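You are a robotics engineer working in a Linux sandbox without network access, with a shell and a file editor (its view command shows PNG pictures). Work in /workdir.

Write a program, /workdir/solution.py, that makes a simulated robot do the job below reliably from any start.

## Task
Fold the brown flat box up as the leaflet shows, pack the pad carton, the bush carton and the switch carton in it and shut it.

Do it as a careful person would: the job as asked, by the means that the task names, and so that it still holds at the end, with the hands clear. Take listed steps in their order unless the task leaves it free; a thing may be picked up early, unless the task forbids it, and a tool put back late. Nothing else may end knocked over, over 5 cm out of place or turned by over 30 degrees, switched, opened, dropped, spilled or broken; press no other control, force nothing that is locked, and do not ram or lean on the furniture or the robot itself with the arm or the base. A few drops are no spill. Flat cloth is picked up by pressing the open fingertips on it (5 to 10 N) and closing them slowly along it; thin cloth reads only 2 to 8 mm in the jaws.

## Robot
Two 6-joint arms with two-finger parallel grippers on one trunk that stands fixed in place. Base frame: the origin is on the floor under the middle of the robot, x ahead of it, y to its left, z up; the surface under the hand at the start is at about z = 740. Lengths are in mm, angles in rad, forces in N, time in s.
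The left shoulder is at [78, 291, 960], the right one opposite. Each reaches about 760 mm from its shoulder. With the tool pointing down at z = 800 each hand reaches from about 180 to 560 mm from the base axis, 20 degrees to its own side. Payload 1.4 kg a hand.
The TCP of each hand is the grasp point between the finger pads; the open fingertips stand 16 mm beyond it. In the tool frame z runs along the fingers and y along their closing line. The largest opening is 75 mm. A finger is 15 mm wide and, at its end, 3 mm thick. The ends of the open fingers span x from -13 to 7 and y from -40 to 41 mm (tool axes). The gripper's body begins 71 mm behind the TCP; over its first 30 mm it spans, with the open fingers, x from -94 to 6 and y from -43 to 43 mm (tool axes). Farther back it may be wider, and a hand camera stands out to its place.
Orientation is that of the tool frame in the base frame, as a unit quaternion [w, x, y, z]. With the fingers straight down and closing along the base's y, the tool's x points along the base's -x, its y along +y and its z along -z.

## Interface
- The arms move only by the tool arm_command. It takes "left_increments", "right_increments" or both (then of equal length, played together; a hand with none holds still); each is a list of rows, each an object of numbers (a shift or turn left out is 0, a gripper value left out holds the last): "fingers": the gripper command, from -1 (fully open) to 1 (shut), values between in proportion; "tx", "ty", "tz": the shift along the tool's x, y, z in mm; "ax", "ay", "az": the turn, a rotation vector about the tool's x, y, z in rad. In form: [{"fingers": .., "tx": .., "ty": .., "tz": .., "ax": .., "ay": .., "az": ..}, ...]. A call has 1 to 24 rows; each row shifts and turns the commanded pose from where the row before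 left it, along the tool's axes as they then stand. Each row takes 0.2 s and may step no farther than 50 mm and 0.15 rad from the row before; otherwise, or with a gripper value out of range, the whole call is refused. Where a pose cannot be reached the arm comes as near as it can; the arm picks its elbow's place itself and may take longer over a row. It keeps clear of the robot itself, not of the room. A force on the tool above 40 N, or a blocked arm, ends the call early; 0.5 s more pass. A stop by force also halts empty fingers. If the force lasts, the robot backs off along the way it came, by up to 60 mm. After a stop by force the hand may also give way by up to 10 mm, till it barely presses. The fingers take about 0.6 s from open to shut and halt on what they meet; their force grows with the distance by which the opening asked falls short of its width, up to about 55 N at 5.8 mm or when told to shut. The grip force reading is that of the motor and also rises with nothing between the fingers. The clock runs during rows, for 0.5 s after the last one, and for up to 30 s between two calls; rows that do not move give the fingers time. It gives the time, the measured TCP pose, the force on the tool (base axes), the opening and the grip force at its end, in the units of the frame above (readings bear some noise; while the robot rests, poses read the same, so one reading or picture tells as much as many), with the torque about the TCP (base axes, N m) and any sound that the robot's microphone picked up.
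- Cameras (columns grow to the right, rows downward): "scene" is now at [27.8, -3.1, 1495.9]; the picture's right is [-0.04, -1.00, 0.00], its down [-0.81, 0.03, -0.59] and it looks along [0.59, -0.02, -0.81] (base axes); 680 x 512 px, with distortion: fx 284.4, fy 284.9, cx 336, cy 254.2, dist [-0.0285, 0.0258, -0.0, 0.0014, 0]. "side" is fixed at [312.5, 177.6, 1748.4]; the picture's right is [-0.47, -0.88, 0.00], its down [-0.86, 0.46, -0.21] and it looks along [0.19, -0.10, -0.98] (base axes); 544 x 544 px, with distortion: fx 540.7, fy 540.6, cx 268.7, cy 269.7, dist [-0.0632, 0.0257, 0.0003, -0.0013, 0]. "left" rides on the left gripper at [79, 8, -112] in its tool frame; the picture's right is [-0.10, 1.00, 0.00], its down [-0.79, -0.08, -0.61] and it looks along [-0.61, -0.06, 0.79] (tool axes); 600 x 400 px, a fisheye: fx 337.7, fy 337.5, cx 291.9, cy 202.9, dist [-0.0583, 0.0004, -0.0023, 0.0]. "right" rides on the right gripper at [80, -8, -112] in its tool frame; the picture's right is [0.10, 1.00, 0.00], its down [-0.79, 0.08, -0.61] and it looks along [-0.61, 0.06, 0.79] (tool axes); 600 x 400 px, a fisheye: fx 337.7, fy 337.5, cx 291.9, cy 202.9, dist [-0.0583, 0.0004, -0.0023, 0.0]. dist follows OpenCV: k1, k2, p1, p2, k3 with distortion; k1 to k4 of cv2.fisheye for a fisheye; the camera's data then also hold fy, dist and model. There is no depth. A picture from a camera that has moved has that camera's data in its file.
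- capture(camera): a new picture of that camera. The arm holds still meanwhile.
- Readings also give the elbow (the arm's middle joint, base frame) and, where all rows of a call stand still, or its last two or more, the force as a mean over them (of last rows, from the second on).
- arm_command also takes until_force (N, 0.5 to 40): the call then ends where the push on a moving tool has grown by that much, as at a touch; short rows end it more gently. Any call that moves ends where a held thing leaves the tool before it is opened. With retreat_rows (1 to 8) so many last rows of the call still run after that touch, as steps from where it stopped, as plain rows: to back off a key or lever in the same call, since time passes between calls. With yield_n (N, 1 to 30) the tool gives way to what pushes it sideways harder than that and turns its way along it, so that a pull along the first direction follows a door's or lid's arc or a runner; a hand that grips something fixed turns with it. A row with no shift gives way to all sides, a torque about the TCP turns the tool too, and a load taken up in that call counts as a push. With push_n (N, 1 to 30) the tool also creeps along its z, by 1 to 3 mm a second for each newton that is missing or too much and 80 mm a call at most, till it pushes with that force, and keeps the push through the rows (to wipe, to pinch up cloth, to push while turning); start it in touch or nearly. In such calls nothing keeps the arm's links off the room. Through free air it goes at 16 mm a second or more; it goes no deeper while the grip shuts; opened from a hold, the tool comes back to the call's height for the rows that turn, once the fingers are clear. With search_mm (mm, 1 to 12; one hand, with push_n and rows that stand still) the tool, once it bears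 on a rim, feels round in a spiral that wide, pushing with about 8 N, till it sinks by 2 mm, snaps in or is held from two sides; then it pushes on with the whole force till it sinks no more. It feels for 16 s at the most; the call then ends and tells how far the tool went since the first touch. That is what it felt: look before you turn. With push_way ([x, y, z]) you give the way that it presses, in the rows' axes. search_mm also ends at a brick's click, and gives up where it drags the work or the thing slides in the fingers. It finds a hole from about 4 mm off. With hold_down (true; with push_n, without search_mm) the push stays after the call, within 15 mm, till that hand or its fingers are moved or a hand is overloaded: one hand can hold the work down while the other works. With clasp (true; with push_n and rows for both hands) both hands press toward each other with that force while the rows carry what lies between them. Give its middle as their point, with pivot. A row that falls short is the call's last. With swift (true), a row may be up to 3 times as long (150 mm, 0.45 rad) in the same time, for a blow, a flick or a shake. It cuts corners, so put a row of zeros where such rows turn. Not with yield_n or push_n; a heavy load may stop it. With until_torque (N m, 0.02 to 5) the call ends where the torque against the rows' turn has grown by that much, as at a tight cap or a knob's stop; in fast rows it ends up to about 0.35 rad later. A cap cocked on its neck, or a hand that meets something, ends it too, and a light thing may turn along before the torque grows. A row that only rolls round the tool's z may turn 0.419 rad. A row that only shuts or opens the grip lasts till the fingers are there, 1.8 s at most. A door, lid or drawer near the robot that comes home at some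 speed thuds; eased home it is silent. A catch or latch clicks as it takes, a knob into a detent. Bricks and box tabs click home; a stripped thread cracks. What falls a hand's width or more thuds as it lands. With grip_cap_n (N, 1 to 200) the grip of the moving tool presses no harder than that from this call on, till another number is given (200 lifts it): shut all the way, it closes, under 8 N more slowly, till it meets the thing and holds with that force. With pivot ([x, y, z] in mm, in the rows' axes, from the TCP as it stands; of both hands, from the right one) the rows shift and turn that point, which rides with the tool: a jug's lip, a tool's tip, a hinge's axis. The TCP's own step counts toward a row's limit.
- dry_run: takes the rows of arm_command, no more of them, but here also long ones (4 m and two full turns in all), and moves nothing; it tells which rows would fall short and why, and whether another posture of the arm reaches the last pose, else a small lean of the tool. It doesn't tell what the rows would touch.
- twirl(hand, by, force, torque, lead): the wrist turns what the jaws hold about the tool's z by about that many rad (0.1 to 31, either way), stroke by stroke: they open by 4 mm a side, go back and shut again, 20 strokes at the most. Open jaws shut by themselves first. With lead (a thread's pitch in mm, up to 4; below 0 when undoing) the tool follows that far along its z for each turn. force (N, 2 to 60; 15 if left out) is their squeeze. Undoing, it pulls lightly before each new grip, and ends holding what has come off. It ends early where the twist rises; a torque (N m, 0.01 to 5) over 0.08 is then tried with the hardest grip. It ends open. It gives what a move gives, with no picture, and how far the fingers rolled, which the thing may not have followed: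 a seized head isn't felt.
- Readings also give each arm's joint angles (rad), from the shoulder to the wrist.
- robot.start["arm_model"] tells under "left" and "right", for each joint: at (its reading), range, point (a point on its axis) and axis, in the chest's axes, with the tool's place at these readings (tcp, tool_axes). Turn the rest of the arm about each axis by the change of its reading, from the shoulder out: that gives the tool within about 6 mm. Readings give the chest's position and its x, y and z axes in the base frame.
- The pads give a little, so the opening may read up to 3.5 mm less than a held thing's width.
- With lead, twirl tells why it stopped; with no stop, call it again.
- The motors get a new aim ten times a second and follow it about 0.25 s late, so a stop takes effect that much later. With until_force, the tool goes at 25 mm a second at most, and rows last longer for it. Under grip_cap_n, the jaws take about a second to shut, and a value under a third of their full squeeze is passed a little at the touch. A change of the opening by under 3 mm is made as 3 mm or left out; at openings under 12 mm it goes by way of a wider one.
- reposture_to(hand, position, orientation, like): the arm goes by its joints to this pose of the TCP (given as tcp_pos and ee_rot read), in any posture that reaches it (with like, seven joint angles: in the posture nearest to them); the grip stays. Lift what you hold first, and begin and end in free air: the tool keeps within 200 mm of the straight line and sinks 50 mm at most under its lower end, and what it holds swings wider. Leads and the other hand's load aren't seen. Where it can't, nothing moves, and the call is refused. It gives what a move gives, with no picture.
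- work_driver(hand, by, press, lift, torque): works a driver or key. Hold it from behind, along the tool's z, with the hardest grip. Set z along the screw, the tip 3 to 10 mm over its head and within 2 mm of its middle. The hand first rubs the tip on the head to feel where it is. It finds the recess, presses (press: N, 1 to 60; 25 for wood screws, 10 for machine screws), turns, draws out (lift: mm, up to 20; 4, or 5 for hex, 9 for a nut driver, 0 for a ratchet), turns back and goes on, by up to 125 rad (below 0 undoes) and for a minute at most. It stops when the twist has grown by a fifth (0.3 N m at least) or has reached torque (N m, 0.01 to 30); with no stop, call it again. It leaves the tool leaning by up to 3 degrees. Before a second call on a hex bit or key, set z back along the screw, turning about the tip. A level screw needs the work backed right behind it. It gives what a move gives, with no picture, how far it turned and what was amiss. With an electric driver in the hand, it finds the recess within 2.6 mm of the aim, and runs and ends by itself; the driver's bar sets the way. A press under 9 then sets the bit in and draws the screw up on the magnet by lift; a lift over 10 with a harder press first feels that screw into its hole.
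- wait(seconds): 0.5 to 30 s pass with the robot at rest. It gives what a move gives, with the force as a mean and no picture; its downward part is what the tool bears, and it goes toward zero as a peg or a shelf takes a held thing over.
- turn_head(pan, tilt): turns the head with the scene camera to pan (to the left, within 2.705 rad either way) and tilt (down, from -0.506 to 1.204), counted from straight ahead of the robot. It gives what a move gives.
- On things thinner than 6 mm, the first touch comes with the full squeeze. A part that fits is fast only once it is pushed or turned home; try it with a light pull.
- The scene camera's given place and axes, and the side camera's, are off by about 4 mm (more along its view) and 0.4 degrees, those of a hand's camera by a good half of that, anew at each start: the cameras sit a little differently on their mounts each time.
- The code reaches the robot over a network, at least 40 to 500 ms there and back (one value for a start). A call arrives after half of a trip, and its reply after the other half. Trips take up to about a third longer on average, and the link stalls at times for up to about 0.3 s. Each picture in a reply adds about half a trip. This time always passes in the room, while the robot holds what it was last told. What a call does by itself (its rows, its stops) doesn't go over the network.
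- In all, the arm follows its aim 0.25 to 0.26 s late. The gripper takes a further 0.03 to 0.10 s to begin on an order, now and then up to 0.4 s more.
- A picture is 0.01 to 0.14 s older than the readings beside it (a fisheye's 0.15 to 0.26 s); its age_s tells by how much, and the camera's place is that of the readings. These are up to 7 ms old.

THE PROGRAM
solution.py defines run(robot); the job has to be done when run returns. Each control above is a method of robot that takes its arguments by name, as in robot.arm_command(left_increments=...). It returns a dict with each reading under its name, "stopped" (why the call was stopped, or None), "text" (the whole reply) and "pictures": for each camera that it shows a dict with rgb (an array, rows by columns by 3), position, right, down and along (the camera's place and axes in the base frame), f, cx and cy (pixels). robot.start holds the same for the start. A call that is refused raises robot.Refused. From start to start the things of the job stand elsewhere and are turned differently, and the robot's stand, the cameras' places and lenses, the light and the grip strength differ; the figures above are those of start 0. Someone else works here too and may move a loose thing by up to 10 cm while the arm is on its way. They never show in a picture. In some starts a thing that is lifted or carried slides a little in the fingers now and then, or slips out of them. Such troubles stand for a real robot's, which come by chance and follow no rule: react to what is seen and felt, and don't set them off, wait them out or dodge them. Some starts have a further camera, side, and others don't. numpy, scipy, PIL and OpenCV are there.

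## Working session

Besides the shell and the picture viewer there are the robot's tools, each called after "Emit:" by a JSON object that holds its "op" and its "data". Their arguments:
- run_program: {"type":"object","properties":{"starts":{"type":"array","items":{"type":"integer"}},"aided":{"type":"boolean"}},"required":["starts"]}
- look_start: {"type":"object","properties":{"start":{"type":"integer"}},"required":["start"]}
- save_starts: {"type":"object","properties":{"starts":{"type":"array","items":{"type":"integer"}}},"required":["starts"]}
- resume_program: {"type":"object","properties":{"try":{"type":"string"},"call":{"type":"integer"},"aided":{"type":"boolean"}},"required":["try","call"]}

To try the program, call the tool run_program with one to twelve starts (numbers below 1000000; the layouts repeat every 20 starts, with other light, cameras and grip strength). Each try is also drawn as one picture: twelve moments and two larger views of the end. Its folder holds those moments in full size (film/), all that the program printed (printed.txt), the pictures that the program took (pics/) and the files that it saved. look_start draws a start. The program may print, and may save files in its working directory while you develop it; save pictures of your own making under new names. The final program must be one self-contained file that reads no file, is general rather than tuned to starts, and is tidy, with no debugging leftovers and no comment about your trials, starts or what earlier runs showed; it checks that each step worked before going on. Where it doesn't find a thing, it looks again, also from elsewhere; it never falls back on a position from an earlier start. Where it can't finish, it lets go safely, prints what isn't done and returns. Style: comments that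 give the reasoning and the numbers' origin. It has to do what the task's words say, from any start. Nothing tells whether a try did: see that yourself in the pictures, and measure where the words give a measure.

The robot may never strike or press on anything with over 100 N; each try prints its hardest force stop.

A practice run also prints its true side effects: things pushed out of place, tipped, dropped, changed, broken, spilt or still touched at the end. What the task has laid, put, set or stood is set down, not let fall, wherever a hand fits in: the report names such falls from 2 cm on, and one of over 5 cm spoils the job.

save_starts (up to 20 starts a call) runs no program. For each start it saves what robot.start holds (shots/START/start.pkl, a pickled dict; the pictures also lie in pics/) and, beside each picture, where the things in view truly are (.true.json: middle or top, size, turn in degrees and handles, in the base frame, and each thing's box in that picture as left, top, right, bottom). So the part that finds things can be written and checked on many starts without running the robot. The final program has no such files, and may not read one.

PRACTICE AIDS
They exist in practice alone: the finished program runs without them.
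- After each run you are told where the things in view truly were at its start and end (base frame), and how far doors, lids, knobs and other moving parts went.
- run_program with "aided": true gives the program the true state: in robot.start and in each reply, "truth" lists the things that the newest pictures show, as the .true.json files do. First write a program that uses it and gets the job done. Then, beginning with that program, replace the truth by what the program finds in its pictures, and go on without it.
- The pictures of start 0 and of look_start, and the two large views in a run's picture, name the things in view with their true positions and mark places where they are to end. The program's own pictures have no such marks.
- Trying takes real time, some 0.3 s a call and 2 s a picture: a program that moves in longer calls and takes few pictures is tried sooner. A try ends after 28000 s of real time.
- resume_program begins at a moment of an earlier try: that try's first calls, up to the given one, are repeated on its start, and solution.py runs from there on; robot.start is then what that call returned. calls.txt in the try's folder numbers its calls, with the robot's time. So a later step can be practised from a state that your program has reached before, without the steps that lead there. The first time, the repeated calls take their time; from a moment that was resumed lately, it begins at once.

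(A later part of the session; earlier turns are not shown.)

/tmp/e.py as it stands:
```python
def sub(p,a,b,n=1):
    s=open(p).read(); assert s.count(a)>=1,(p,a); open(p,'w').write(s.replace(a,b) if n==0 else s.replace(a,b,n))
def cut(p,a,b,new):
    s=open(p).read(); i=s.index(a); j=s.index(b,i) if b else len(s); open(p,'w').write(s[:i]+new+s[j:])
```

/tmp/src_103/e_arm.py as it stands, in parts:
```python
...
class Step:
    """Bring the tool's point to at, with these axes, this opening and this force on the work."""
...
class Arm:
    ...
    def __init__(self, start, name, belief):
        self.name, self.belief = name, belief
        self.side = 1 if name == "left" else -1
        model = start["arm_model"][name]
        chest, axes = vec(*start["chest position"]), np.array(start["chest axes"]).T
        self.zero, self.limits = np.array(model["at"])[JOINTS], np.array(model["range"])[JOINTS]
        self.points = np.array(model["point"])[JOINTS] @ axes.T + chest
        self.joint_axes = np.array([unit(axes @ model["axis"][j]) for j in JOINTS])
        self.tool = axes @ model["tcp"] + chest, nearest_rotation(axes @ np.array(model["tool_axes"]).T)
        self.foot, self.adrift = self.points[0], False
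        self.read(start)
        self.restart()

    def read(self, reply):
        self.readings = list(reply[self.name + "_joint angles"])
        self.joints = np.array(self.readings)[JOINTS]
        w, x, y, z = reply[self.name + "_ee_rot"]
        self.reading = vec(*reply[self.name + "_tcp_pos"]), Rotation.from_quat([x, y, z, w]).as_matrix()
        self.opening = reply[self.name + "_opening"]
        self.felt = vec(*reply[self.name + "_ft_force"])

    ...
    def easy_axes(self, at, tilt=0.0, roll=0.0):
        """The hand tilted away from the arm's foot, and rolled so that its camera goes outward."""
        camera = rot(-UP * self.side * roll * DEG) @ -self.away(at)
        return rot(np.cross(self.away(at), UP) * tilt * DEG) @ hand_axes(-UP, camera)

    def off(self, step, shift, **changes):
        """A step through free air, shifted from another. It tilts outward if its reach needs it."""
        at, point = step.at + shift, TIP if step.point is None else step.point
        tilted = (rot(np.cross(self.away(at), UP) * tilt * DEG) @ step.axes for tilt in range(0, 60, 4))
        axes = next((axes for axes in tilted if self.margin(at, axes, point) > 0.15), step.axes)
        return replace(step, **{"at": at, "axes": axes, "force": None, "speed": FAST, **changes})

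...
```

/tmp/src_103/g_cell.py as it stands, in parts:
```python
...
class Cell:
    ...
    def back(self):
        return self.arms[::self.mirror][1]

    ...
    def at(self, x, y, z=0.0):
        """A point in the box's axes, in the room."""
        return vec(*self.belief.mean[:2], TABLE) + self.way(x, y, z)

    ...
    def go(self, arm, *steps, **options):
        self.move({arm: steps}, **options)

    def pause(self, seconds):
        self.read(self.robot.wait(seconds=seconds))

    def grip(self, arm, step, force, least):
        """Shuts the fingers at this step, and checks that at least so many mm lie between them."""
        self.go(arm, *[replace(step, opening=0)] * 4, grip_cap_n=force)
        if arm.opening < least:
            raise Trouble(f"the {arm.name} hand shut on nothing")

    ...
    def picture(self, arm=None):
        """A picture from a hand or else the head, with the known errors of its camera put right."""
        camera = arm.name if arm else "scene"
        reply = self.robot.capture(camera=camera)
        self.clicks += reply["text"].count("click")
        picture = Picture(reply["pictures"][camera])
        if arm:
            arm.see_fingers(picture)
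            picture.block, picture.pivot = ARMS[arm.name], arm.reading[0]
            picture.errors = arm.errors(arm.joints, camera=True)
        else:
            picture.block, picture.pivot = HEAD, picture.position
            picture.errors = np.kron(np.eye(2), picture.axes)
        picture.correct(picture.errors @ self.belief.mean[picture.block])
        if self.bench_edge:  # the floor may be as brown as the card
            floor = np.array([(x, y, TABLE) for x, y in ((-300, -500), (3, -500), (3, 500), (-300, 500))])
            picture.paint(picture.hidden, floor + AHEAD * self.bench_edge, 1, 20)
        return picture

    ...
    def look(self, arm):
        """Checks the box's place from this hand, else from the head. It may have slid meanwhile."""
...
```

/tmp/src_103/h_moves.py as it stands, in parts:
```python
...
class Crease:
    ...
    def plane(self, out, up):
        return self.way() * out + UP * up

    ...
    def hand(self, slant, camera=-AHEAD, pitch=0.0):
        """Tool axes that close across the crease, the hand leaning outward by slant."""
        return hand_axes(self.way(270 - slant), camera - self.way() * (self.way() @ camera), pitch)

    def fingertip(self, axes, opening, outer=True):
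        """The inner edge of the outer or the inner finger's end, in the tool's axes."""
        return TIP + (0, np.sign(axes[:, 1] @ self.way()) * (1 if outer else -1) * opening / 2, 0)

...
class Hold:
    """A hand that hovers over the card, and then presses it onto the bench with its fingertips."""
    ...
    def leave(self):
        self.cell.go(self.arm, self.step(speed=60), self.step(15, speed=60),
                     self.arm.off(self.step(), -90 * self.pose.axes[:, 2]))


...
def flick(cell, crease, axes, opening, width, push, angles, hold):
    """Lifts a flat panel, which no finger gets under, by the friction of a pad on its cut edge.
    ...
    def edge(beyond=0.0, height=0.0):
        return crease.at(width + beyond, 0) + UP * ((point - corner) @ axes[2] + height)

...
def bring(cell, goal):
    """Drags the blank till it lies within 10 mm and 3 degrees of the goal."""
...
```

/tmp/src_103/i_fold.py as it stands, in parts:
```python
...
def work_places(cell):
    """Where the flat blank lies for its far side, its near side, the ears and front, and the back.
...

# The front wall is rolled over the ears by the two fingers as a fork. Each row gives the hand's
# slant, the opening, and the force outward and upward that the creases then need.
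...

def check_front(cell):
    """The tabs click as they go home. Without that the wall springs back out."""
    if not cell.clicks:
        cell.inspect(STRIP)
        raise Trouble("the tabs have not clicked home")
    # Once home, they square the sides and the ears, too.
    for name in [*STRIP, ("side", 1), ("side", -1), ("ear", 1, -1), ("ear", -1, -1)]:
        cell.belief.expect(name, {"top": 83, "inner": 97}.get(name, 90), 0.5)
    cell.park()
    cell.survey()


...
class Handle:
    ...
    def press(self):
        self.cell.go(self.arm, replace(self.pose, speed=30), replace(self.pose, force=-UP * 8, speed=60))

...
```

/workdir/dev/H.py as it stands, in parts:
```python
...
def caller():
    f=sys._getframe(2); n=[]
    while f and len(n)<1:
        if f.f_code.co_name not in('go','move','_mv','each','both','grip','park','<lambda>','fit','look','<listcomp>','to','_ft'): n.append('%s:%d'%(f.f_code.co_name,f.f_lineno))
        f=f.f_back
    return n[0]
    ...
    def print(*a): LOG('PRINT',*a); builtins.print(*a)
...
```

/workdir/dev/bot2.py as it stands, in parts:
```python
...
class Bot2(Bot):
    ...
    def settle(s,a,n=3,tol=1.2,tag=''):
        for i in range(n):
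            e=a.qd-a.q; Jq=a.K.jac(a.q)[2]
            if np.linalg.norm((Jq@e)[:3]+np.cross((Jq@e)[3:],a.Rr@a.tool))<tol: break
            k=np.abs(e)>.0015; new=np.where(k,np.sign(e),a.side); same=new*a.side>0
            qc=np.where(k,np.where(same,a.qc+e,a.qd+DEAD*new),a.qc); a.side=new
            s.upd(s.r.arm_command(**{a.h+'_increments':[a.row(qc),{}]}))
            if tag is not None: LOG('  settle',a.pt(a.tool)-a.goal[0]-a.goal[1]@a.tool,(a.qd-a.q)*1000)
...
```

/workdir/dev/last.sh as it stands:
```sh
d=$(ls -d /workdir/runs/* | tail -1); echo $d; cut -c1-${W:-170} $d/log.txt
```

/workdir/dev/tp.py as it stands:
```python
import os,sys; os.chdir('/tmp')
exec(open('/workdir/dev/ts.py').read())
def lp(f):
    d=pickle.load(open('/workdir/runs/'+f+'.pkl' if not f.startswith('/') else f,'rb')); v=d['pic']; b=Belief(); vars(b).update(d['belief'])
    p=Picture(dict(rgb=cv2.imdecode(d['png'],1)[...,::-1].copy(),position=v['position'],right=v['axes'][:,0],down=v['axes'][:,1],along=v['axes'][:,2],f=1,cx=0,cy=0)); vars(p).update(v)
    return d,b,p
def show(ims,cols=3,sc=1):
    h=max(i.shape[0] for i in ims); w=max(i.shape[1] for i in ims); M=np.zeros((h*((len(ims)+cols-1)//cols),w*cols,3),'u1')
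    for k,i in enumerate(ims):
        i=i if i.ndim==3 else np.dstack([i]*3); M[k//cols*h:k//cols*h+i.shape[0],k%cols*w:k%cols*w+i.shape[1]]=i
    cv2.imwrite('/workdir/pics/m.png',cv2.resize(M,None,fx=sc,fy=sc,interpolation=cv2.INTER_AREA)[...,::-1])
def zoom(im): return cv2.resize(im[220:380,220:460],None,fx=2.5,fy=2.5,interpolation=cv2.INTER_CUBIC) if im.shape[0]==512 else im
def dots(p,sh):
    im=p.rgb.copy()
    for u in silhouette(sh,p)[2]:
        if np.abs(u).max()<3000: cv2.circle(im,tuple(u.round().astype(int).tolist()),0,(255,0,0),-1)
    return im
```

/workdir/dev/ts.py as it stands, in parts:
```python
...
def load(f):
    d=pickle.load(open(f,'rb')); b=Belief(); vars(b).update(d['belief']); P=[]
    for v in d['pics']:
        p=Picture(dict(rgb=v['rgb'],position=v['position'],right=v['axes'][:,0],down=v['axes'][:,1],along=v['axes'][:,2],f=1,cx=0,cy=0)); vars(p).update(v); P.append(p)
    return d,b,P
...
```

```bash
cd /workdir; for s in 16 1 15; do echo "--- $s"; grep -n "== 8" -A140 runs/103_start$s/log.txt | grep -E "roll_front:(158|159|16[0-9]) f|click" | head -14 | cut -d- -f2- | cut -c1-120; done; for s in 0 4 9; do echo "--- $s";  grep -n "== 8" -A140 runs/103_start$s/log.txt | grep -E "roll_front:(158|159|16[0-9]) f|click" | head -14 | cut -d- -f2- | cut -c1-120; done
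```

```text
--- 16
roll_front:158 f e[5,1,8] o29 F[5,-9,4] #311 inner=46
roll_front:158 f e[5,2,8] o31 F[4,-5,1] #312 inner=51 e+-=92
roll_front:158 f e[5,3,9] o27 F[-2,-2,5] #317 top=93
roll_front:158 f e[5,3,9] o27 F[-2,-2,5] #317 
roll_front:158 f e[5,3,9] o23 F[-1,-2,4] #318 top=88 inner=72
roll_front:159 f e[5,3,9] o19 F[4,-6,4] #319 top=78 inner=88
roll_front:162 f e[5,3,8] o18 F[0,-3,8] #320 
roll_front:162 f e[5,2,4] o16 F[0,-2,10] #321 inner=87
roll_front:162 f e[4,2,3] o17 F[1,-3,15] #322 top=80
roll_front:162 f e[4,3,1] o17 F[0,-4,20] #323 
roll_front:162 f e[3,3,-9] o19 F[-1,-2,22] #324 front=89 e+-=90 e--=90
roll_front:163 f e[4,2,-11] o19 F[4,-3,-3] #325 
roll_front:164 f e[-1,0,-6] o29 F[0,0,-1] #326 front=52 top=58 inner=50
PRINT roll the front wall over: the tabs have not clicked home
--- 1
roll_front:158 f e[3,1,4] o28 F[3,-7,2] #334 inner=52
roll_front:158 f e[3,3,4] o33 F[4,-8,1] #335 inner=54
roll_front:158 f e[2,3,4] o27 F[-2,-3,3] #336 top=95 inner=63 e--=92
roll_front:158 f e[2,4,7] o23 F[0,-4,0] #337 box [368, 2, 742] 180.0 t1 top=82 inner=82
roll_front:159 f e[1,4,5] o19 F[2,-9,3] #338 box [369, 1, 741] 180.0 t0 top=74 inner=95
roll_front:162 f e[2,4,3] o17 F[-1,-2,4] #339 box [369, 1, 741] 179.0 t0 
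roll_front:162 f e[2,3,-1] o16 F[-2,-2,6] #340 top=75 inner=94
roll_front:162 f e[2,3,-3] o16 F[0,-3,11] #341 
roll_front:162 f e[2,4,-8] o17 F[1,-3,16] #342 e--=90
roll_front:162 f e[1,4,-17] o18 F[-1,-2,19] #343 front=89 e+-=90
roll_front:163 f e[2,2,-18] o18 F[5,-2,-7] #344 box [369, 1, 742] 179.0 t0 
roll_front:164 f e[0,-1,-4] o30 F[-1,1,-1] #345 box [369, 1, 741] 179.0 t0 front=52 top=58 inner=54
PRINT roll the front wall over: the tabs have not clicked home
roll_front:158 f e[0,6,33] o40 F[3,-13,12] #369 box [369, 0, 746] 179.0 t4 top=-0 inner=110
--- 15
roll_front:158 f e[4,-1,4] o30 F[4,-9,2] #306 inner=50
roll_front:158 f e[3,0,4] o32 F[4,-7,1] #307 box [367, 5, 741] -179.0 t0 inner=55
roll_front:158 f e[2,0,4] o27 F[-3,-3,1] #308 top=92 inner=67
roll_front:158 f e[2,1,5] o23 F[-3,-3,1] #309 box [368, 5, 741] -180.0 t0 top=80 inner=84
roll_front:159 f e[2,1,5] o18 F[1,-7,4] #310 top=70 inner=102
roll_front:162 f e[2,1,3] o16 F[-2,-1,5] #311 
roll_front:162 f e[2,0,-1] o14 F[-1,-3,6] #312 inner=100 s+=89
roll_front:162 f e[2,0,-2] o14 F[2,-5,11] #313 top=72
roll_front:162 f e[1,0,-7] o15 F[0,-4,16] #314 e--=91
roll_front:162 f e[1,1,-16] o15 F[-1,-3,20] #315 e+-=90
roll_front:163 f e[2,0,-16] o15 F[2,-3,-6] #316 box [368, 5, 743] -180.0 t1 
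roll_front:164 f e[1,-2,-4] o30 F[0,0,-1] #317 box [368, 4, 741] -180.0 t0 front=52 top=58 inner=58
PRINT roll the front wall over: the tabs have not clicked home
roll_front:158 f e[4,1,9] o29 F[4,-7,5] #345 top=52 e+-=92
--- 0
roll_front:158 f e[3,1,2] o30 F[3,-8,2] #377 inner=52
roll_front:158 f e[2,2,3] o32 F[2,-6,1] #378 box [368, 0, 741] -178.0 t0 inner=56
roll_front:158 f e[1,3,3] o28 F[-3,-1,2] #379 top=95 inner=63
roll_front:158 f e[1,4,5] o23 F[-1,-2,1] #380 box [369, -1, 742] -178.0 t1 top=80 inner=85
roll_front:159 f e[0,3,5] o14 F[-2,-3,1] #381 box [369, -2, 742] -178.0 t1 top=69 inner=110 e+-=91
   ! 382 heard: click, click
roll_front:162 f e[1,2,2] o12 F[-2,-2,4] #382 box [369, -2, 741] -178.0 t0 top=80 inner=100 e--=90
roll_front:162 f e[0,1,-4] o9 F[-1,-1,4] #383 top=82 inner=98
roll_front:163 f e[0,1,-4] o9 F[-1,0,-3] #384 
roll_front:164 f e[2,-2,-3] o30 F[0,-1,-1] #385 
--- 4
roll_front:158 f e[3,3,3] o29 F[4,-7,2] #312 inner=50
roll_front:158 f e[3,4,4] o33 F[4,-4,1] #313 inner=52
roll_front:158 f e[2,5,4] o28 F[-3,-1,2] #314 inner=60
roll_front:158 f e[1,6,5] o24 F[-2,-4,3] #315 top=87 inner=74
roll_front:159 f e[1,3,5] o13 F[2,-7,3] #316 box [371, -2, 741] 179.0 t0 top=70 inner=110 e+-=90 e--=90
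   ! 317 heard: click, click
roll_front:162 f e[2,3,3] o11 F[-1,-1,5] #317 top=80 inner=101
roll_front:162 f e[1,2,-4] o9 F[-2,-1,4] #318 top=82 inner=98
roll_front:163 f e[1,0,-4] o9 F[2,-2,-4] #319 
roll_front:164 f e[0,-2,-3] o30 F[-1,1,-2] #320 
--- 9
roll_front:158 f e[5,0,1] o29 F[0,-6,1] #290 top=98 inner=54
roll_front:158 f e[4,1,2] o31 F[1,-5,1] #291 inner=58
roll_front:158 f e[4,3,4] o26 F[4,-8,0] #296 front=90 inner=77
roll_front:158 f e[4,3,4] o26 F[4,-8,0] #296 
roll_front:158 f e[3,3,5] o21 F[-1,-2,3] #297 box [365, -3, 741] 180.0 t0 top=75 inner=93 e+-=92 e--=92
roll_front:159 f e[3,2,5] o14 F[-1,-3,5] #298 top=70 inner=110 e+-=90 e--=90
   ! 299 heard: click, click
roll_front:162 f e[3,2,2] o12 F[-1,-2,4] #299 top=80 inner=100
roll_front:162 f e[3,1,-4] o9 F[3,-4,4] #300 top=82 inner=98
roll_front:163 f e[2,0,-4] o9 F[3,-2,-4] #301 
roll_front:164 f e[1,-1,-3] o30 F[1,-1,-1] #302 
```

```bash
cd /workdir; for d in runs/102_* runs/103_*; do echo "$d: $(sed -n '/^== 8/,/^== 9/p' $d/log.txt | grep -E "roll_front:(159|162) f|heard" | sed -E 's/roll_front:([0-9]+) f e\[[^]]*\] o([0-9]+).*/\1:\2/; s/ *! [0-9]+ heard: //' | tr '\n' ' ' | cut -c1-150)"; done
```

```text
runs/102_start0: 
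runs/102_start11: 159:13 click, click 162:11 162:9 
runs/102_start13: 159:19 162:18 162:16 162:16 162:16 162:17 159:15 162:13 click, click 162:9 
runs/102_start2: 159:13 click, click 162:11 162:9 
runs/102_start5: 159:14 click, click 162:11 162:9 
runs/102_start8: 159:14 click, click 162:12 162:9 
runs/103_start0: 159:14 click, click 162:12 162:9 
runs/103_start1: 159:19 162:17 162:16 162:16 162:17 162:18 159:0 159:48 162:48 162:48 162:47 162:47 162:47 
runs/103_start10: 159:14 click, click 162:12 162:9 
runs/103_start12: 159:14 click, click 162:12 162:9 
runs/103_start14: 159:14 click, click 162:12 162:9 
runs/103_start15: 159:18 162:16 162:14 162:14 162:15 162:15 159:13 162:12 162:9 162:9 162:9 162:9 159:48 162:49 162:48 162:46 162:46 162:46 thud 
runs/103_start16: 159:19 162:18 162:16 162:17 162:17 162:19 159:13 162:12 162:9 162:9 162:9 162:9 159:45 162:46 162:46 162:46 162:46 162:45 thud 
runs/103_start3: 159:18 click, click 162:12 162:9 
runs/103_start4: 159:13 click, click 162:11 162:9 
runs/103_start6: 159:14 click, click 162:13 162:9 
runs/103_start7: 
runs/103_start9: 159:14 click, click 162:12 162:9 
```

```bash
cd /workdir; cat src/c_box.py | sed -n 1,140p
```

```text
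# ---------------------------------------------------------------- the box

def both_halves(half):
    return half + [(-x, y) for x, y in half[::-1]]


def box_panels():
    """name: (parent, a point on the crease, the crease's axis, outline, all as the blank lies flat).

    Box axes: origin under the middle of the base, y toward the lid, z up. The sizes are the
    blank's, measured in rectified pictures. A positive turn about the axis folds a panel inward.
    """
    panels = {
        "base": (None, None, None, both_halves([(101.5, -71.5), (101.5, 71.5)])),
        "front": ("base", (0, -71.5), (-1, 0), both_halves([(101.5, -122.5), (101.5, -71.5)])),
        "top": ("front", (0, -122.5), (-1, 0), both_halves([(99, -129.8), (99, -122.5)])),
        "inner": ("top", (0, -129.8), (-1, 0), both_halves([(95, -177.5), (98.5, -129.8)])),
        "back": ("base", (0, 71.5), (1, 0), both_halves([(100.5, 71.5), (100.5, 122.5)])),
        "lid": ("back", (0, 122.5), (1, 0), both_halves([(97, 122.5), (97, 255.5)])),
        "flap": ("lid", (0, 255.5), (1, 0), both_halves([(92, 255.5), (80, 298)])),
    }
    side = np.array([(101.5, -68), (152.4, -68), (152.4, 68), (101.5, 68)])
    ear = np.array([(103.5, 68), (150.5, 68), (150.5, 109), (140, 127), (103.5, 127)])
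    wing = np.array([(97, 129), (107, 132), (116, 139), (126, 151), (140, 177), (140, 232), (97, 249)])
    for sx in (1, -1):
        panels["side", sx] = ("base", (101.5 * sx, 0), (0, -sx), side * (sx, 1))
        panels["wing", sx] = ("lid", (97 * sx, 0), (0, -sx), wing * (sx, 1))
        for sy in (1, -1):
            panels["ear", sx, sy] = (("side", sx), (0, 68 * sy), (sy, 0), ear * (sx, sy))
    return panels


CARD = 3.0
PANELS = box_panels()
NAMES = list(PANELS)
CREASES = NAMES[1:]
TABS = [np.array([(38, -177.5), (42, -180), (70, -180), (74, -177.5)]) * (sx, 1) for sx in (1, -1)]


STRIP, COVER = ("front", "top", "inner"), ("back", "lid")


def resting_angles(creases):
    """The angles in which a crease, or a chain of them, may be found."""
    if creases == STRIP:  # the top is too narrow to tell its two creases apart
        return [(wall, bent, bent) for wall in range(0, 91, 6) for bent in range(0, 91, 6)]
    if creases == COVER:  # the back wall rises first, till it stands at its ears
        totals = np.r_[0:160:4, 160:183:2]
        backs = np.interp(totals, (0, 66, 100, 150, 165), (0, 40, 52, 84, 88))
        return np.c_[backs, totals - backs]
    # Only the ears bend far backward. It is near square that the last degrees count.
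    return np.r_[-56 if creases[0][0] == "ear" else -8:70:6, 70:112:2][:, None]


def lineage(name):
    return [] if name == "base" else [name] + lineage(PANELS[name][0])


LID_PARTS = [name for name in CREASES if "back" in lineage(name)]


def anticlockwise(outline):
    outline = np.array(outline, float)
    return outline if cv2.contourArea(outline.astype("f4"), True) > 0 else outline[::-1]


OUTLINES = [(name, anticlockwise(PANELS[name][3])) for name in NAMES]
OUTLINES += [("inner", anticlockwise(tab)) for tab in TABS]


def edge_samples(step=4.0):
    """Points along all outlines, with the way along the edge, the way out and the panel's number."""
    rows = []
    for name, outline in OUTLINES:
        for a, b in zip(outline, np.roll(outline, -1, 0)):
            length = np.linalg.norm(b - a)
            along = (b - a) / length
            for s in np.linspace(3, length - 3, int(length / step)) if length > 9 else []:
                rows.append([*(a + s * along), 0, *along, 0, along[1], -along[0], 0, NAMES.index(name)])
    rows = np.array(rows)
    return rows[:, :3], rows[:, 3:6], rows[:, 6:9], rows[:, 9].astype(int)


EDGE_AT, EDGE_ALONG, EDGE_OUT, EDGE_PANEL = edge_samples()
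MOVED_BY = np.array([[crease in lineage(name) for crease in CREASES] for name in NAMES])


class Shape:
    """The box at one place, with one set of crease angles."""

    def __init__(self, values):
        self.origin = vec(values[0], values[1], TABLE)
        self.axes = rot(UP * values[2])
        self.frames = {"base": (self.origin + UP * CARD / 2, self.axes)}
        self.hinges = []
        for name, angle in zip(CREASES, values[3:]):
            parent, point, axis, _ = PANELS[name]
            shift, axes = self.frames[parent]
            point, axis = vec(*point, 0), vec(*axis, 0)
            turn = rot(axis * angle)
            self.frames[name] = (shift + axes @ (point - turn @ point), axes @ turn)
            self.hinges.append((shift + axes @ point, axes @ axis))

    def panels(self):
        """The corners of each panel in the room."""
        return [self.frames[name][0] + outline @ self.frames[name][1][:, :2].T for name, outline in OUTLINES]

    def edges(self):
        """The edge samples in the room: place on the card's middle plane, along, out, face normal."""
        shift = np.array([self.frames[name][0] for name in NAMES])[EDGE_PANEL]
        axes = np.array([self.frames[name][1] for name in NAMES])[EDGE_PANEL]
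        at, along, out = (np.einsum("nij,nj->ni", axes, v) for v in (EDGE_AT, EDGE_ALONG, EDGE_OUT))
        return shift + at, along, out, axes[:, :, 2]

    def covers(self, eye, points, margin=0.0):
        """For each point, the share of the way from the eye at which card is first met (or inf)."""
        first = np.full(len(points), np.inf)
        for name, outline in OUTLINES:
            shift, axes = self.frames[name]
            start, ways = (eye - shift) @ axes, (points - eye) @ axes
            sides = np.roll(outline, -1, 0) - outline
            normals = np.c_[sides[:, 1], -sides[:, 0]] / np.linalg.norm(sides, axis=1)[:, None]
            limits = np.r_[(normals * outline).sum(1) + margin, CARD / 2 + margin, CARD / 2 + margin]
            normals = np.vstack([np.c_[normals, np.zeros(len(normals))], UP, -UP])
            rate = ways @ normals.T + 1e-12
            share = (limits - normals @ start) / rate
            enter = np.where(rate < 0, share, 0).max(1)
            leave = np.where(rate > 0, share, np.inf).min(1)
            first = np.where(enter < leave, np.minimum(first, enter), first)
        return first

    def motion(self, points, panels, gradient):
        """How gradient . point changes with the box's place and its crease angles."""
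        columns = [gradient[:, 0], gradient[:, 1], np.cross(points - self.origin, gradient)[:, 2]]
        for k, (point, axis) in enumerate(self.hinges):
            columns.append(np.cross(points - point, gradient) @ axis * MOVED_BY[panels, k])
        return np.stack(columns, 1)


def image_normals(picture, points, along):
```

```bash
cd /workdir; python3 -c "
import pickle
s=pickle.load(open('shots/13/start.pkl','rb')); print(s['arm_model']['left']['range'])"; cat src/k_shut.py; cat dev/tc.py | head -40
```

```text
[[-2.58309, 3.01942], [-1.53589, 2.05949], [0.0, 0.0], [0.03491, 3.05433], [-1.53589, 1.53589], [0.03491, 3.10669], [-2.05949, 2.05949]]
# ---------------------------------------------------------------- shutting the lid

class Shutting(Lid):
    """The two hands' poses while the lid is shut.

    The back wall springs outward. Unless it stands square while the wings go in, they catch on its
    ears. So one finger of the back hand holds it there while the other one leads the lid.
    """

    SPAN = 68.0  # between those two fingertips

    def __init__(self, cell):
        super().__init__(cell)
        self.height, self.push = 38.0, 0.6

    def on_lid(self, back, lid, push=0.0, gap=0.0):
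        """The back hand's inner fingertip on the lid. The outer one stays 16 mm off the bench."""
        axes, normal = self.hand(60), self.way(lid + 90)
        at = self.along(back, lid, 46) - (CARD + gap) * normal
        opening = np.clip((at[2] - TABLE - 16) / np.sin(60 * DEG), 0, self.SPAN)
        return Step(at, axes, self.fingertip(axes, opening, False), opening, push * normal, 100)

    def on_both(self, lid, push=0.0, inward=0.0):
        """Its outer fingertip on the back wall, and the hand slanted till the inner one meets the lid."""
        outer, normal = self.at(self.height, 90) + self.way(), self.way(lid + 90)
        depth = (self.along(90, lid, 0) - outer) @ normal - CARD
        axes = self.hand(180 - lid - np.arcsin(depth / self.SPAN) / DEG)
        return Step(outer, axes, self.fingertip(axes, self.SPAN), self.SPAN,
                    push * normal - inward * self.way(), 60)

    def feel_wall(self):
        """The outer fingertip tells where the box has slid to. It stays as high as it has landed."""
        arm = self.cell.back
        lag = arm.where(arm.step.point) - arm.step.at
        self.cell.belief.mean[:2] += self.way()[:2] * np.clip(lag @ self.way(), -10, 10)
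        self.height = np.clip(self.height + lag[2], 28, 48)

    def fence(self, y, z, slant, force=0.0):
        """The front hand's shut fingers, which keep the light box from sliding away."""
        return Step(self.cell.at(0, y, z), self.hand(-slant), TIP, 0, force * self.way(), 80)

    def on_end(self, lid, flap, push=0.0, inward=0.0, gap=0.0, fork=None, speed=60):
        """The front hand's upper fingertip on the lid's end and its lower one on the flap.

        fork gives the hand's slant and opening instead, where the lower finger is to stay off.
        """
        normal = self.way(lid + 90)
        upper = self.along(89, lid, 111) - (CARD / 2 + gap) * normal
        span = upper - (self.along(89, lid) + 25 * self.way(lid + flap) - CARD / 2 * self.way(lid + flap + 90))
        slant, opening = fork or (np.arctan2(span[2], span @ self.way()) / DEG, np.linalg.norm(span))
        axes = self.hand(-slant)
        return Step(upper, axes, self.fingertip(axes, opening), opening, push * normal + inward * self.way(), speed)

    def both(self, back, front):
        self.cell.move({self.cell.back: [back], self.cell.front: [front]})

    def lead_end(self, lid, flap, inward, fork=None):
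        """Brings the lid to an angle, pressing as hard as that takes. Gives the mm that it lags."""
        arm, normal = self.cell.front, self.way(lid + 90)
        for _ in range(4):
            step = self.on_end(lid, flap, self.push, inward, fork=fork, speed=40)
            self.both(self.on_both(138, 0, inward + 0.5), step)
            lag = (step.at - arm.where(step.point)) @ normal
            if -4 < lag < 2.5:
                break
            self.push = np.clip(self.push + 0.7 * lag / arm.give(normal, step.point), 0, 4)
        return lag


def swing_lid(cell, lid):
    """The back hand brings the lid over to about 155 degrees, while the front hand is its fence."""
    start = lid.angles()[:2]
    rows = [row for row in ((*start, 0), (44, 72, 0.6), (60, 92, 0.9), (74, 108, 1.2)) if start[1] <= row[1] < 110]

    def first(out, up):
        step = lid.on_lid(*rows[0], gap=22) if rows else lid.on_both(126)
        return replace(step, at=step.at + lid.plane(out + 25 * (not rows), up), speed=150)

    lid.both(replace(first(130, 100), axes=lid.hand(35), speed=FAST), replace(lid.fence(-110, 100, 30), speed=FAST))
    cell.look(cell.front)
    lid.both(first(70, 20), lid.fence(-95, 70, 30))
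    lid.both(first(0, 0), lid.fence(-76, 25, 38))
    for row in rows:
        lid.both(lid.on_lid(*row), lid.fence(-75, 25, 38, row[-1]))
    # Arm and wrist give a little, which leaves the lid 4 degrees behind these angles.
    for angle, push in ((126, 0.7), (126, 0.7), (137, 1.2), (148, 1.5), (155, 1.7), (159, 1.7)):
        lid.both(lid.on_both(angle, push, 2), lid.fence(-75, 25, 38, 2.7))
        lid.feel_wall()
    # From here on the wings hook the back wall. A push straight down no longer moves the box.
    lid.both(lid.on_both(159, 1.7, -0.2), lid.fence(-76, 25, 38))


def tuck_flap(cell, lid):
    """At 158 degrees the flap's edge is just above the front wall. It is bent in behind it and led down."""
    cell.go(cell.front, lid.fence(-90, 30, 38), replace(lid.fence(-125, 110, 25), speed=150),
            lid.on_end(150, 70, gap=25, fork=(20, 60), speed=150), lid.on_end(156, 70, fork=(20, 60)))
    lid.lead_end(158, 72, 0, (20, 50))
    lid.lead_end(158, 85, 1.5)
    for flap in (106, 116):
        lid.lead_end(158, flap, 3.5)
        lid.lead_end(162, flap, 3.5)
        # Caught on the wall's top, the flap stops the lid at 162 degrees, 8 mm short of this.
        if lid.lead_end(166, flap - 3, 3.5) < 5:
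            return
        lid.push = 0.6
    raise Trouble("the flap does not go in behind the front wall")


def shut_lid(cell):
    if is_shut(cell):
        return
    front, back, lid = cell.front, cell.back, Shutting(cell)
    put_box_back(cell)
    cell.park()
    cell.survey()
    swing_lid(cell, lid)
    tuck_flap(cell, lid)
    # Pressed harder, the lid goes down as fast as the lower finger makes way.
    lid.both(lid.on_both(138, 0, 3), lid.on_end(167, 100, 3, 3))
    lid.both(lid.on_both(138, 0, 2), lid.on_end(170, 90, 3, 1.5, fork=(15, 36)))
    lid.push = 2.5
    if lid.lead_end(175, 90, 0, (0, 50)) > 10:
        raise Trouble("the lid does not go down")
    cell.go(front, *[lid.on_end(180, 90, push, fork=(0, 50), speed=30) for push in (4, 10)])
    cell.pause(5)
    cell.go(back, lid.on_both(138), back.off(lid.on_both(138), lid.plane(50, 90)))
    cell.go(front, *[lid.on_end(180, 90, gap=gap, fork=(0, 50), speed=speed)
                     for gap, speed in ((0, 30), (10, 10), (130, 100))])
    lid.expect(88, 178, 266)


def is_shut(cell):
    back, lid = Lid(cell).angles()[:2]
    return back > 80 and lid > 173


def check_shut(cell):
    cell.inspect(COVER)
    if not is_shut(cell):
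        raise Trouble(f"the lid stands {180 - Lid(cell).angles()[1]:.0f} degrees open")


exec(open('/workdir/dev/tp.py').read())
S=[]
_m=View.match
def m(v,*a): r=_m(v,*a); S.append(r[0]); return r
View.match=m
_ce=carton_evidence
def test(p,name,t,near=None):
    global carton_evidence
    S.clear(); carton_evidence=_ce; r=find_carton(p,name,near); s=max(S)
    def hid(v,n):
        e=_ce(v,n); e[np.linalg.norm(v.places-t['centre'][:2],axis=-1)<55]=-1; return e
    S.clear(); carton_evidence=hid; find_carton(p,name,near); f=max(S); carton_evidence=_ce
    return '%s %.2f/%.2f %s'%(name[0],s,f,'-' if r is None else '%.0f,%.0f'%(np.linalg.norm(r[:2]-t['centre'][:2]),wrap(2*(r[2]-t['yaw']*DEG))/2/DEG))
if sys.argv[1]=='shots':
  for d in sorted(glob.glob('/workdir/shots/*/'),key=lambda s:int(s.split('/')[-2])):
    st=pickle.load(open(d+'start.pkl','rb')); T={t['name']:t for t in json.load(open(d+'pics/000_scene.true.json'))['things']}; p=Picture(st['pictures']['scene'])
    print(d.split('/')[-2],' | '.join(test(p,n,T[n+' carton'])+('' if 'box' in T[n+' carton'] else ' (hid)') for n in CARTONS if n+' carton' in T))
else:
  for f in sys.argv[1:]:
    d,b,p=lp(f); print(f,' | '.join(test(p,n,t,None if p.rgb.shape[0]==512 else vec(*t['centre'][:2])) for n,t in d['T'].items() if t))
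```

```bash
cd /workdir; cat > /tmp/p1.py <<'EOF'
exec(open('/tmp/e.py').read())
p='src/i_fold.py'
cut(p,'# The front wall is rolled over the ears','def check_front','''class FrontWall(Crease):
    """The front hand's poses as it rolls the front wall over the ears, with its fingers as a fork.

    Each is given by a fingertip's place in mm out and up from the crease, the hand's slant, the
    opening, and the force outward and upward that the creases then need.
    """

    # First the inner fingertip bends the inner wall down.
    BEND = [(0, 84, 20, 4, -2, 0), (-10, 84, 25, 44, -3, -1), (-20, 75, 30, 46, -3, -3),
            (-24, 63, 35, 44, -1, -5), (-23, 52, 35, 38, 0, -8)]
    # Then the hand rights itself about the outer fingertip, which keeps the front wall upright.
    PIVOT = [(37, 45, -3, -7), (30, 42, -3, -6), (23, 39, -4, -5), (12, 34, -5, -4), (0, 29, -6, -3)]
    # It leans on inward, so that the inner fingertip lifts the tabs over the floor as it shuts.
    TUCK = [(-8, 30, -5, -1), (-15, 32, -4, 0), (-15, 26, -4, 0), (-15, 21, -4, 0)]

    def __init__(self, cell):
        super().__init__(cell, 0, -71.5, (0, -1))

    def step(self, out, up, slant, opening, force_out=0.0, force_up=0.0, outer=True, depth=0.0):
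        axes = self.hand(slant)
        point = self.fingertip(axes, opening, outer) - UP * depth
        return Step(self.hinge + self.plane(out, up), axes, point, opening,
                    self.plane(force_out, force_up), 60 if outer else 100)

    def under_edge(self, angle, force=0.0, gap=0.0):
        """The flat strip's edge lies on the back of the shut fingers, 22 mm above their end."""
        cos, sin = np.cos(angle * DEG), np.sin(angle * DEG)
        return self.step(106 * cos + 0.5 + gap, 106 * sin - 20.7, 20, 4, -force * sin, force * cos, False)

    def behind_wall(self, angle, force=0.0, gap=0.0):
        """The outer fingertip on the wall. The inner one is over the strip, however that is bent."""
        return self.step(30 * np.cos(angle * DEG) + CARD / 2 + gap, 30 * np.sin(angle * DEG), 60, 55, -force)

    def astride(self, *row, gap=0.0, depth=31.0):
        """The outer finger's pad on the upright wall's top edge."""
        return self.step(CARD / 2 + gap, 52.5, *row, depth=depth)

    def squeeze(self, force, slant, down=0.0, depth=31.0):
        step = replace(self.astride(slant, 10 - slant / 2, -4, -down, depth=depth), opening=0)
        self.cell.go(self.cell.front, step, step, grip_cap_n=force)


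def bend_strip(cell, wall, start):
    """Raises the flat strip from this angle and bends its top. The fingers need a call for each row."""
    arm = cell.front
    cell.go(arm, wall.step(112, 80, 10, 40, outer=False), wall.under_edge(start + 20, gap=30),
            wall.under_edge(start, gap=10), wall.under_edge(start),
            *[wall.under_edge(*row) for row in ((35, 0.8), (50, 1.3), (65, 1.5), (80, 1.6)) if row[0] > start])
    for row in wall.BEND:
        cell.go(arm, wall.step(*row, outer=False))


def raise_bent_strip(cell, wall, start):
    arm, far = cell.front, wall.behind_wall(start, gap=70)
    cell.go(arm, arm.off(far, UP * 80), far, wall.behind_wall(start, gap=8),
            *[wall.behind_wall(angle, 2.5) for angle in (65, 78, 90) if angle > start],
            wall.step(CARD / 2, 25, 48, 50, -3, -3))


def seat_tabs(cell, wall):
    arm = cell.front
    for row in wall.PIVOT:
        cell.go(arm, wall.step(CARD / 2, 23, *row))
    for depth, force in ((31, 35), (35, 45), (35, 55)):
        for row in wall.TUCK:
            cell.go(arm, wall.astride(*row, depth=depth))
        cell.grip(arm, wall.astride(-15, 17, -4, depth=depth), force, 5)
        # Over their slots the tabs leave the slanted jaws 14 mm open. Else they have stuck on the
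        # floor, and righting the hand in a firm grip shears the inner wall up and frees them.
        if arm.opening > 15.5:
            for slant in (-10, -5):
                wall.squeeze(55, slant, depth=depth)
        # In a light grip, the top's spring and a push down take them home.
        for slant, down in ((-8, 3), (0, 6), (0, 12), (0, 18)):
            if down < 10 or (cell.clicks < 2 and arm.opening < 12):
                wall.squeeze(10, slant, down, depth)
        wall.squeeze(10, 0, 0, depth)
        if cell.clicks >= 2:
            break


def fold_front(cell):
    if cell.clicks:
        return
    arm, wall = cell.front, FrontWall(cell)
    angle, bent = cell.belief.angle("front"), cell.belief.angle("top") + cell.belief.angle("inner")
    bring(cell, work_places(cell)["front"])
    hold = Hold(cell, cell.back, (0, 30), cell.back.easy_axes(cell.at(0, 30), 22, -62), 0)
    if angle + bent / 2 < 14:
        # Front wall, top and inner wall rise as one strip, as the innermost crease takes most torque.
        start = flick(cell, wall, wall.hand(6), 40, 105.5, 4, (6, 14, 24, 32, 40, 48, 55), hold)
        bend_strip(cell, wall, start - 3)
    else:
        cell.look(cell.back)
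        hold.press(16)
        if bent < 35:
            bend_strip(cell, wall, angle + bent / 2 - 3)
        else:
            raise_bent_strip(cell, wall, angle)
    seat_tabs(cell, wall)
    cell.go(arm, *[wall.astride(0, 30, gap=10)] * 2, wall.step(11, 90, 0, 30), grip_cap_n=200)
    hold.leave()


''')
p='src/e_arm.py'
sub(p,'''        self.points = np.array''','''        self.limits[2, 0] = 0.42  # the elbow is straight at 0.25, and near there its force readings run wild
        self.points = np.array''')
p='src/g_cell.py'
sub(p,'''    def grip(self, arm''','''    def settle(self, arm):
        """A hand's picture is older than its readings, so the hand has to have come to rest."""
        for _ in range(5):
            before = arm.reading[0]
            self.pause(0.5)
            if np.linalg.norm(arm.reading[0] - before) < 1.5:
                return

    def grip(self, arm''')
sub(p,'''        camera = arm.name if arm else "scene"
''','''        camera = arm.name if arm else "scene"
        if arm:
            self.settle(arm)
''')
EOF
python3 /tmp/p1.py; sed -i "s/'to','_ft')/'to','_ft','squeeze')/" dev/H.py; sh dev/use.sh 103_start16 8 9
```

```text
103_start16
== 8 roll the front wall over call 253 t 525.6 real 754
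```

Emit:
{"op": "resume_program", "data": {"try": "103_start16", "call": 253, "aided": true}}

```text
start 16: the program ran to its end; ended at 631 s after 79 calls; force stops 0; side effects: none; picture: runs/104_start16/film.png
truly, at the start (base frame, mm): brown flat box middle [334.0, 114.0, 741.0], turned 157.0 degrees; pad carton middle [342.0, 449.0, 748.0], turned 66.0 degrees; brown flat box inside top [333.0, 113.0, 743.0], turned 157.0 degrees; bush carton middle [304.0, -281.0, 750.0], turned 62.0 degrees; switch carton middle [577.0, -292.0, 751.0], turned -164.0 degrees; brown flat box lid middle [259.0, -59.0, 741.0], turned to -0.0 degrees (shut 90.0, open 0.0); brown flat box lid flap middle [225.0, -140.0, 741.0], turned to 0.0 degrees (shut 90.0, open 0.0); brown flat box back wall middle [295.0, 25.0, 741.0], turned to -0.0 degrees (shut 90.0, open 0.0); brown flat box left lid wing middle [365.0, -108.0, 741.0], turned to 0.0 degrees (shut 90.0, open 0.0); brown flat box right lid wing middle [151.0, -17.0, 741.0], turned to 0.0 degrees (shut 90.0, open 0.0); brown flat box right side middle [217.0, 165.0, 741.0], turned to 0.0 degrees (shut 90.0, open 0.0); brown flat box front wall middle [372.0, 204.0, 741.0], turned to -0.0 degrees (shut 90.0, open 0.0); brown flat box wall top middle [383.0, 230.0, 741.0], turned to -0.0 degrees (shut 90.0, open 0.0); brown flat box right front ear middle [255.0, 254.0, 741.0], turned to -0.0 degrees (shut 90.0, open 0.0); brown flat box left back ear middle [412.0, -25.0, 741.0], turned to 0.0 degrees (shut 90.0, open 0.0); brown flat box right back ear middle [179.0, 76.0, 741.0], turned to 0.0 degrees (shut 90.0, open 0.0)
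truly, at the end (base frame, mm): brown flat box middle [367.0, -6.0, 741.0], turned 179.0 degrees; pad carton middle [342.0, 449.0, 748.0], turned 66.0 degrees; brown flat box inside top [367.0, -8.0, 743.0], turned 179.0 degrees; bush carton middle [290.0, -383.0, 750.0], turned 59.0 degrees; switch carton middle [495.0, -374.0, 751.0], turned -163.0 degrees; brown flat box lid flap middle [363.0, -283.0, 742.0], turned to -0.0 degrees (shut 90.0, open 0.0); brown flat box right lid wing middle [248.0, -197.0, 742.0], turned to 0.1 degrees (shut 90.0, open 0.0); brown flat box lid middle [364.0, -195.0, 742.0], turned to -0.1 degrees (shut 90.0, open 0.0); brown flat box left lid wing middle [480.0, -200.0, 742.0], turned to 0.1 degrees (shut 90.0, open 0.0); brown flat box back wall middle [365.0, -103.0, 742.0], turned to 0.1 degrees (shut 90.0, open 0.0); brown flat box wall top middle [368.0, 63.0, 793.0], turned to 79.8 degrees (shut 90.0, open 0.0); brown flat box right back ear middle [293.0, -72.0, 767.0], turned to 91.6 degrees (shut 90.0, open 0.0); brown flat box right front ear middle [296.0, 64.0, 767.0], turned to 89.6 degrees (shut 90.0, open 0.0); brown flat box front wall middle [368.0, 66.0, 767.0], turned to 89.5 degrees (shut 90.0, open 0.0); brown flat box inner wall middle [367.0, 59.0, 769.0], turned to 99.3 degrees (shut 90.0, open 0.0); brown flat box left back ear middle [438.0, -77.0, 766.0], turned to 86.9 degrees (shut 90.0, open 0.0)
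truly, parts that move: brown flat box lid turns from 90 (shut) to 0 (open) degrees: -0 at the start, -0.1 to 8.1 on the way, -0.1 at the end; brown flat box lid flap turns from 90 (shut) to 0 (open) degrees: 0 at the start, -0.1 to 0.1 on the way, -0 at the end; brown flat box back wall turns from 90 (shut) to 0 (open) degrees: -0 at the start, -11 to 0.9 on the way, 0.1 at the end; brown flat box left lid wing turns from 90 (shut) to 0 (open) degrees: 0 at the start, 0 to 0.2 on the way, 0.1 at the end; brown flat box right lid wing turns from 90 (shut) to 0 (open) degrees: 0 at the start, 0 to 0.1 on the way, 0.1 at the end; brown flat box right side turns from 90 (shut) to 0 (open) degrees: 0 at the start, 0 to 151.1 on the way, 90.7 at the end; brown flat box front wall turns from 90 (shut) to 0 (open) degrees: -0 at the start, -3.2 to 90.7 on the way, 89.5 at the end; brown flat box wall top turns from 90 (shut) to 0 (open) degrees: -0 at the start, -0.2 to 98.8 on the way, 79.8 at the end
```

```bash
cd /workdir; sh dev/last.sh | grep -vE "^(lift|flick|touch|press|__init)" | tail -60
```

```text
/workdir/runs/104_start16
from 103_start16/ck8
== 8 roll the front wall over call 253 t 0 real 0
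drag:253 f e[0,3,-1] o0 F[3,-1,0] b e[0,1,0] o0 F[-1,1,0] #254 box [348, -1, 742] 175.0 t0 s+=89 s-=92 e+-=93 e--=95 pad[342, 449, 748, 66, 0] bush[290, -383, 750, 59, 0]
   fit p255 178 dbox [4.6 2. ] -0.0 s-:98/92 e+-:96/93
drag:257 f e[1,2,2] o0 F[-2,1,13] b e[1,0,0] o0 F[0,0,12] #257 
drag:265 f e[0,0,1] o0 F[3,-1,10] b e[25,4,0] o0 F[7,1,10] #258 box [355, -3, 742] 176.0 t0 
drag:273 f e[-4,1,1] o0 F[2,-2,14] b e[-2,2,0] o0 F[5,1,12] #259 box [368, -4, 742] 179.0 t0 
drag:273 f e[-5,1,1] o0 F[1,-1,12] b e[-4,1,0] o0 F[8,1,11] #260 
drag:273 f e[-5,2,1] o0 F[2,-2,13] b e[-4,1,0] o0 F[7,1,12] #261 box [369, -4, 742] 179.0 t0 
drag:273 f e[-5,2,1] o0 F[0,-1,13] b e[-4,0,0] o0 F[7,2,11] #262 
drag:275 f e[2,-1,-1] o0 F[1,0,-1] b e[0,0,-2] o0 F[1,1,-1] #263 box [368, -4, 742] 179.0 t0 
   fit p264 199 dbox [6.  4.3] 1.0 s-:98/92 e+-:96/93
   fit p266 239 dbox [5.  4.8] 0.9 s-:98/92 e+-:96/93
   fit p270 94 dbox [5.9 3.4] 0.9 s-:98/92 e+-:96/93
bend_strip:160 f e[3,-3,2] o4 F[2,-3,1] #288 front=72 top=7 inner=6
bend_strip:164 f e[2,1,2] o4 F[4,-3,1] #289 front=88
bend_strip:164 f e[2,1,1] o44 F[-1,-2,2] #290 front=91 top=12 inner=10 e+-=95
bend_strip:164 f e[2,1,5] o47 F[0,-2,6] #291 top=26 inner=13
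bend_strip:164 f e[0,4,4] o44 F[0,1,7] #292 top=50
bend_strip:164 f e[0,1,-3] o39 F[-2,1,9] #293 front=83 top=93
seat_tabs:177 f e[2,2,-5] o45 F[0,-3,5] #294 front=91 top=96 inner=8
seat_tabs:177 b e[-1,2,1] o0 F[0,3,21] #298 box [368, -5, 741] 179.0 t0 
seat_tabs:177 b e[-2,2,1] o0 F[-1,1,20] #302 
seat_tabs:177 b e[-4,2,1] o0 F[1,3,21] #306 box [368, -6, 741] 179.0 t0 
seat_tabs:177 b e[-4,1,1] o0 F[0,2,22] #310 box [367, -7, 741] 179.0 t0 
seat_tabs:177 f e[3,4,-1] o42 F[-1,-2,4] #311 top=98
seat_tabs:177 f e[3,4,-1] o42 F[-1,-2,4] #311 
seat_tabs:177 f e[3,4,-1] o42 F[-1,-2,4] #311 
seat_tabs:177 f e[3,4,-1] o42 F[-1,-2,4] #311 
seat_tabs:177 f e[3,4,-1] o42 F[-1,-2,4] #311 
seat_tabs:177 f e[4,4,1] o38 F[4,-6,5] #312 inner=14
seat_tabs:177 f e[4,3,2] o33 F[3,-8,5] #313 inner=29 e+-=93
seat_tabs:177 b e[-5,0,1] o0 F[1,2,21] #317 box [366, -5, 741] 180.0 t0 inner=41 e--=92
seat_tabs:177 f e[6,2,3] o29 F[4,-11,4] #318 
seat_tabs:177 f e[6,2,3] o29 F[4,-11,4] #318 
seat_tabs:180 f e[5,3,5] o29 F[2,-7,3] #319 inner=50
seat_tabs:180 f e[3,5,5] o33 F[1,-3,1] #320 inner=52
seat_tabs:180 f e[3,5,5] o27 F[-1,-1,3] #321 box [366, -5, 741] 179.0 t0 inner=61
seat_tabs:180 f e[3,6,5] o24 F[0,-3,3] #322 top=88 inner=73
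seat_tabs:181 f e[3,5,5] o17 F[2,-5,5] #323 box [366, -6, 741] 179.0 t0 top=71 inner=101
seat_tabs:186 f e[3,3,6] o11 F[-1,-5,4] #324 box [367, -6, 741] 179.0 t0 top=60 inner=120 e+-=90 e--=90
seat_tabs:186 f e[3,3,5] o9 F[-1,-3,3] #325 
seat_tabs:190 f e[3,3,5] o10 F[4,-7,4] #326 top=66 inner=114
   ! 327 heard: click, click
seat_tabs:190 f e[3,3,3] o10 F[-1,-1,8] #327 top=80 inner=100
seat_tabs:191 f e[3,2,2] o9 F[3,-4,-1] #328 
fold_front:215 f e[4,-1,-3] o30 F[0,0,-1] #329 
leave:99 b e[-1,1,-2] o0 F[-4,-2,-1] #330 
check_front:227 f e[1,-1,0] o30 F[2,1,-1] b e[4,2,-1] o0 F[3,-1,-2] #331 
   fit p332 274 dbox [5.8 4.4] 0.6 top:83/80
== 9 fold up the back call 332 t 631.1 real 190
```

```bash
cd /workdir; cat > /tmp/p1.py <<'EOF'
exec(open('/tmp/e.py').read())
p='src/i_fold.py'
cut(p,'''        if arm.opening > 15.5:''','''        if cell.clicks >= 2:''','''        for slant, widest in ((-10, 15.5), (-5, 13.5)):
            if arm.opening > widest:
                wall.squeeze(55, slant, depth=depth)
        # In a light grip, the top's spring and a push down take them home.
        for slant, down in ((-8, 3), (0, 6), (0, 11), (0, 18), (0, 0)):
            if down < 10 or (arm.opening < 12 and (down < 15 or cell.clicks < 2)):
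                wall.squeeze(10, slant, down, depth)
''')
sub('src/g_cell.py','tries=6','tries=10')
EOF
python3 /tmp/p1.py; sh dev/use.sh 103_start16 8 9; cat >> solution.py <<'EOF'
_st=seat_tabs; N=[0]
def seat_tabs(cell,wall):
    N[0]+=1
    if N[0]>1: return _st(cell,wall)
    for row in wall.PIVOT: cell.go(cell.front, wall.step(CARD / 2, 23, *row))
    for row in wall.TUCK[:3]: cell.go(cell.front, wall.astride(*row))
    cell.go(cell.front, wall.astride(0,28,-2))
EOF
```

```text
103_start16
== 8 roll the front wall over call 253 t 525.6 real 754
```

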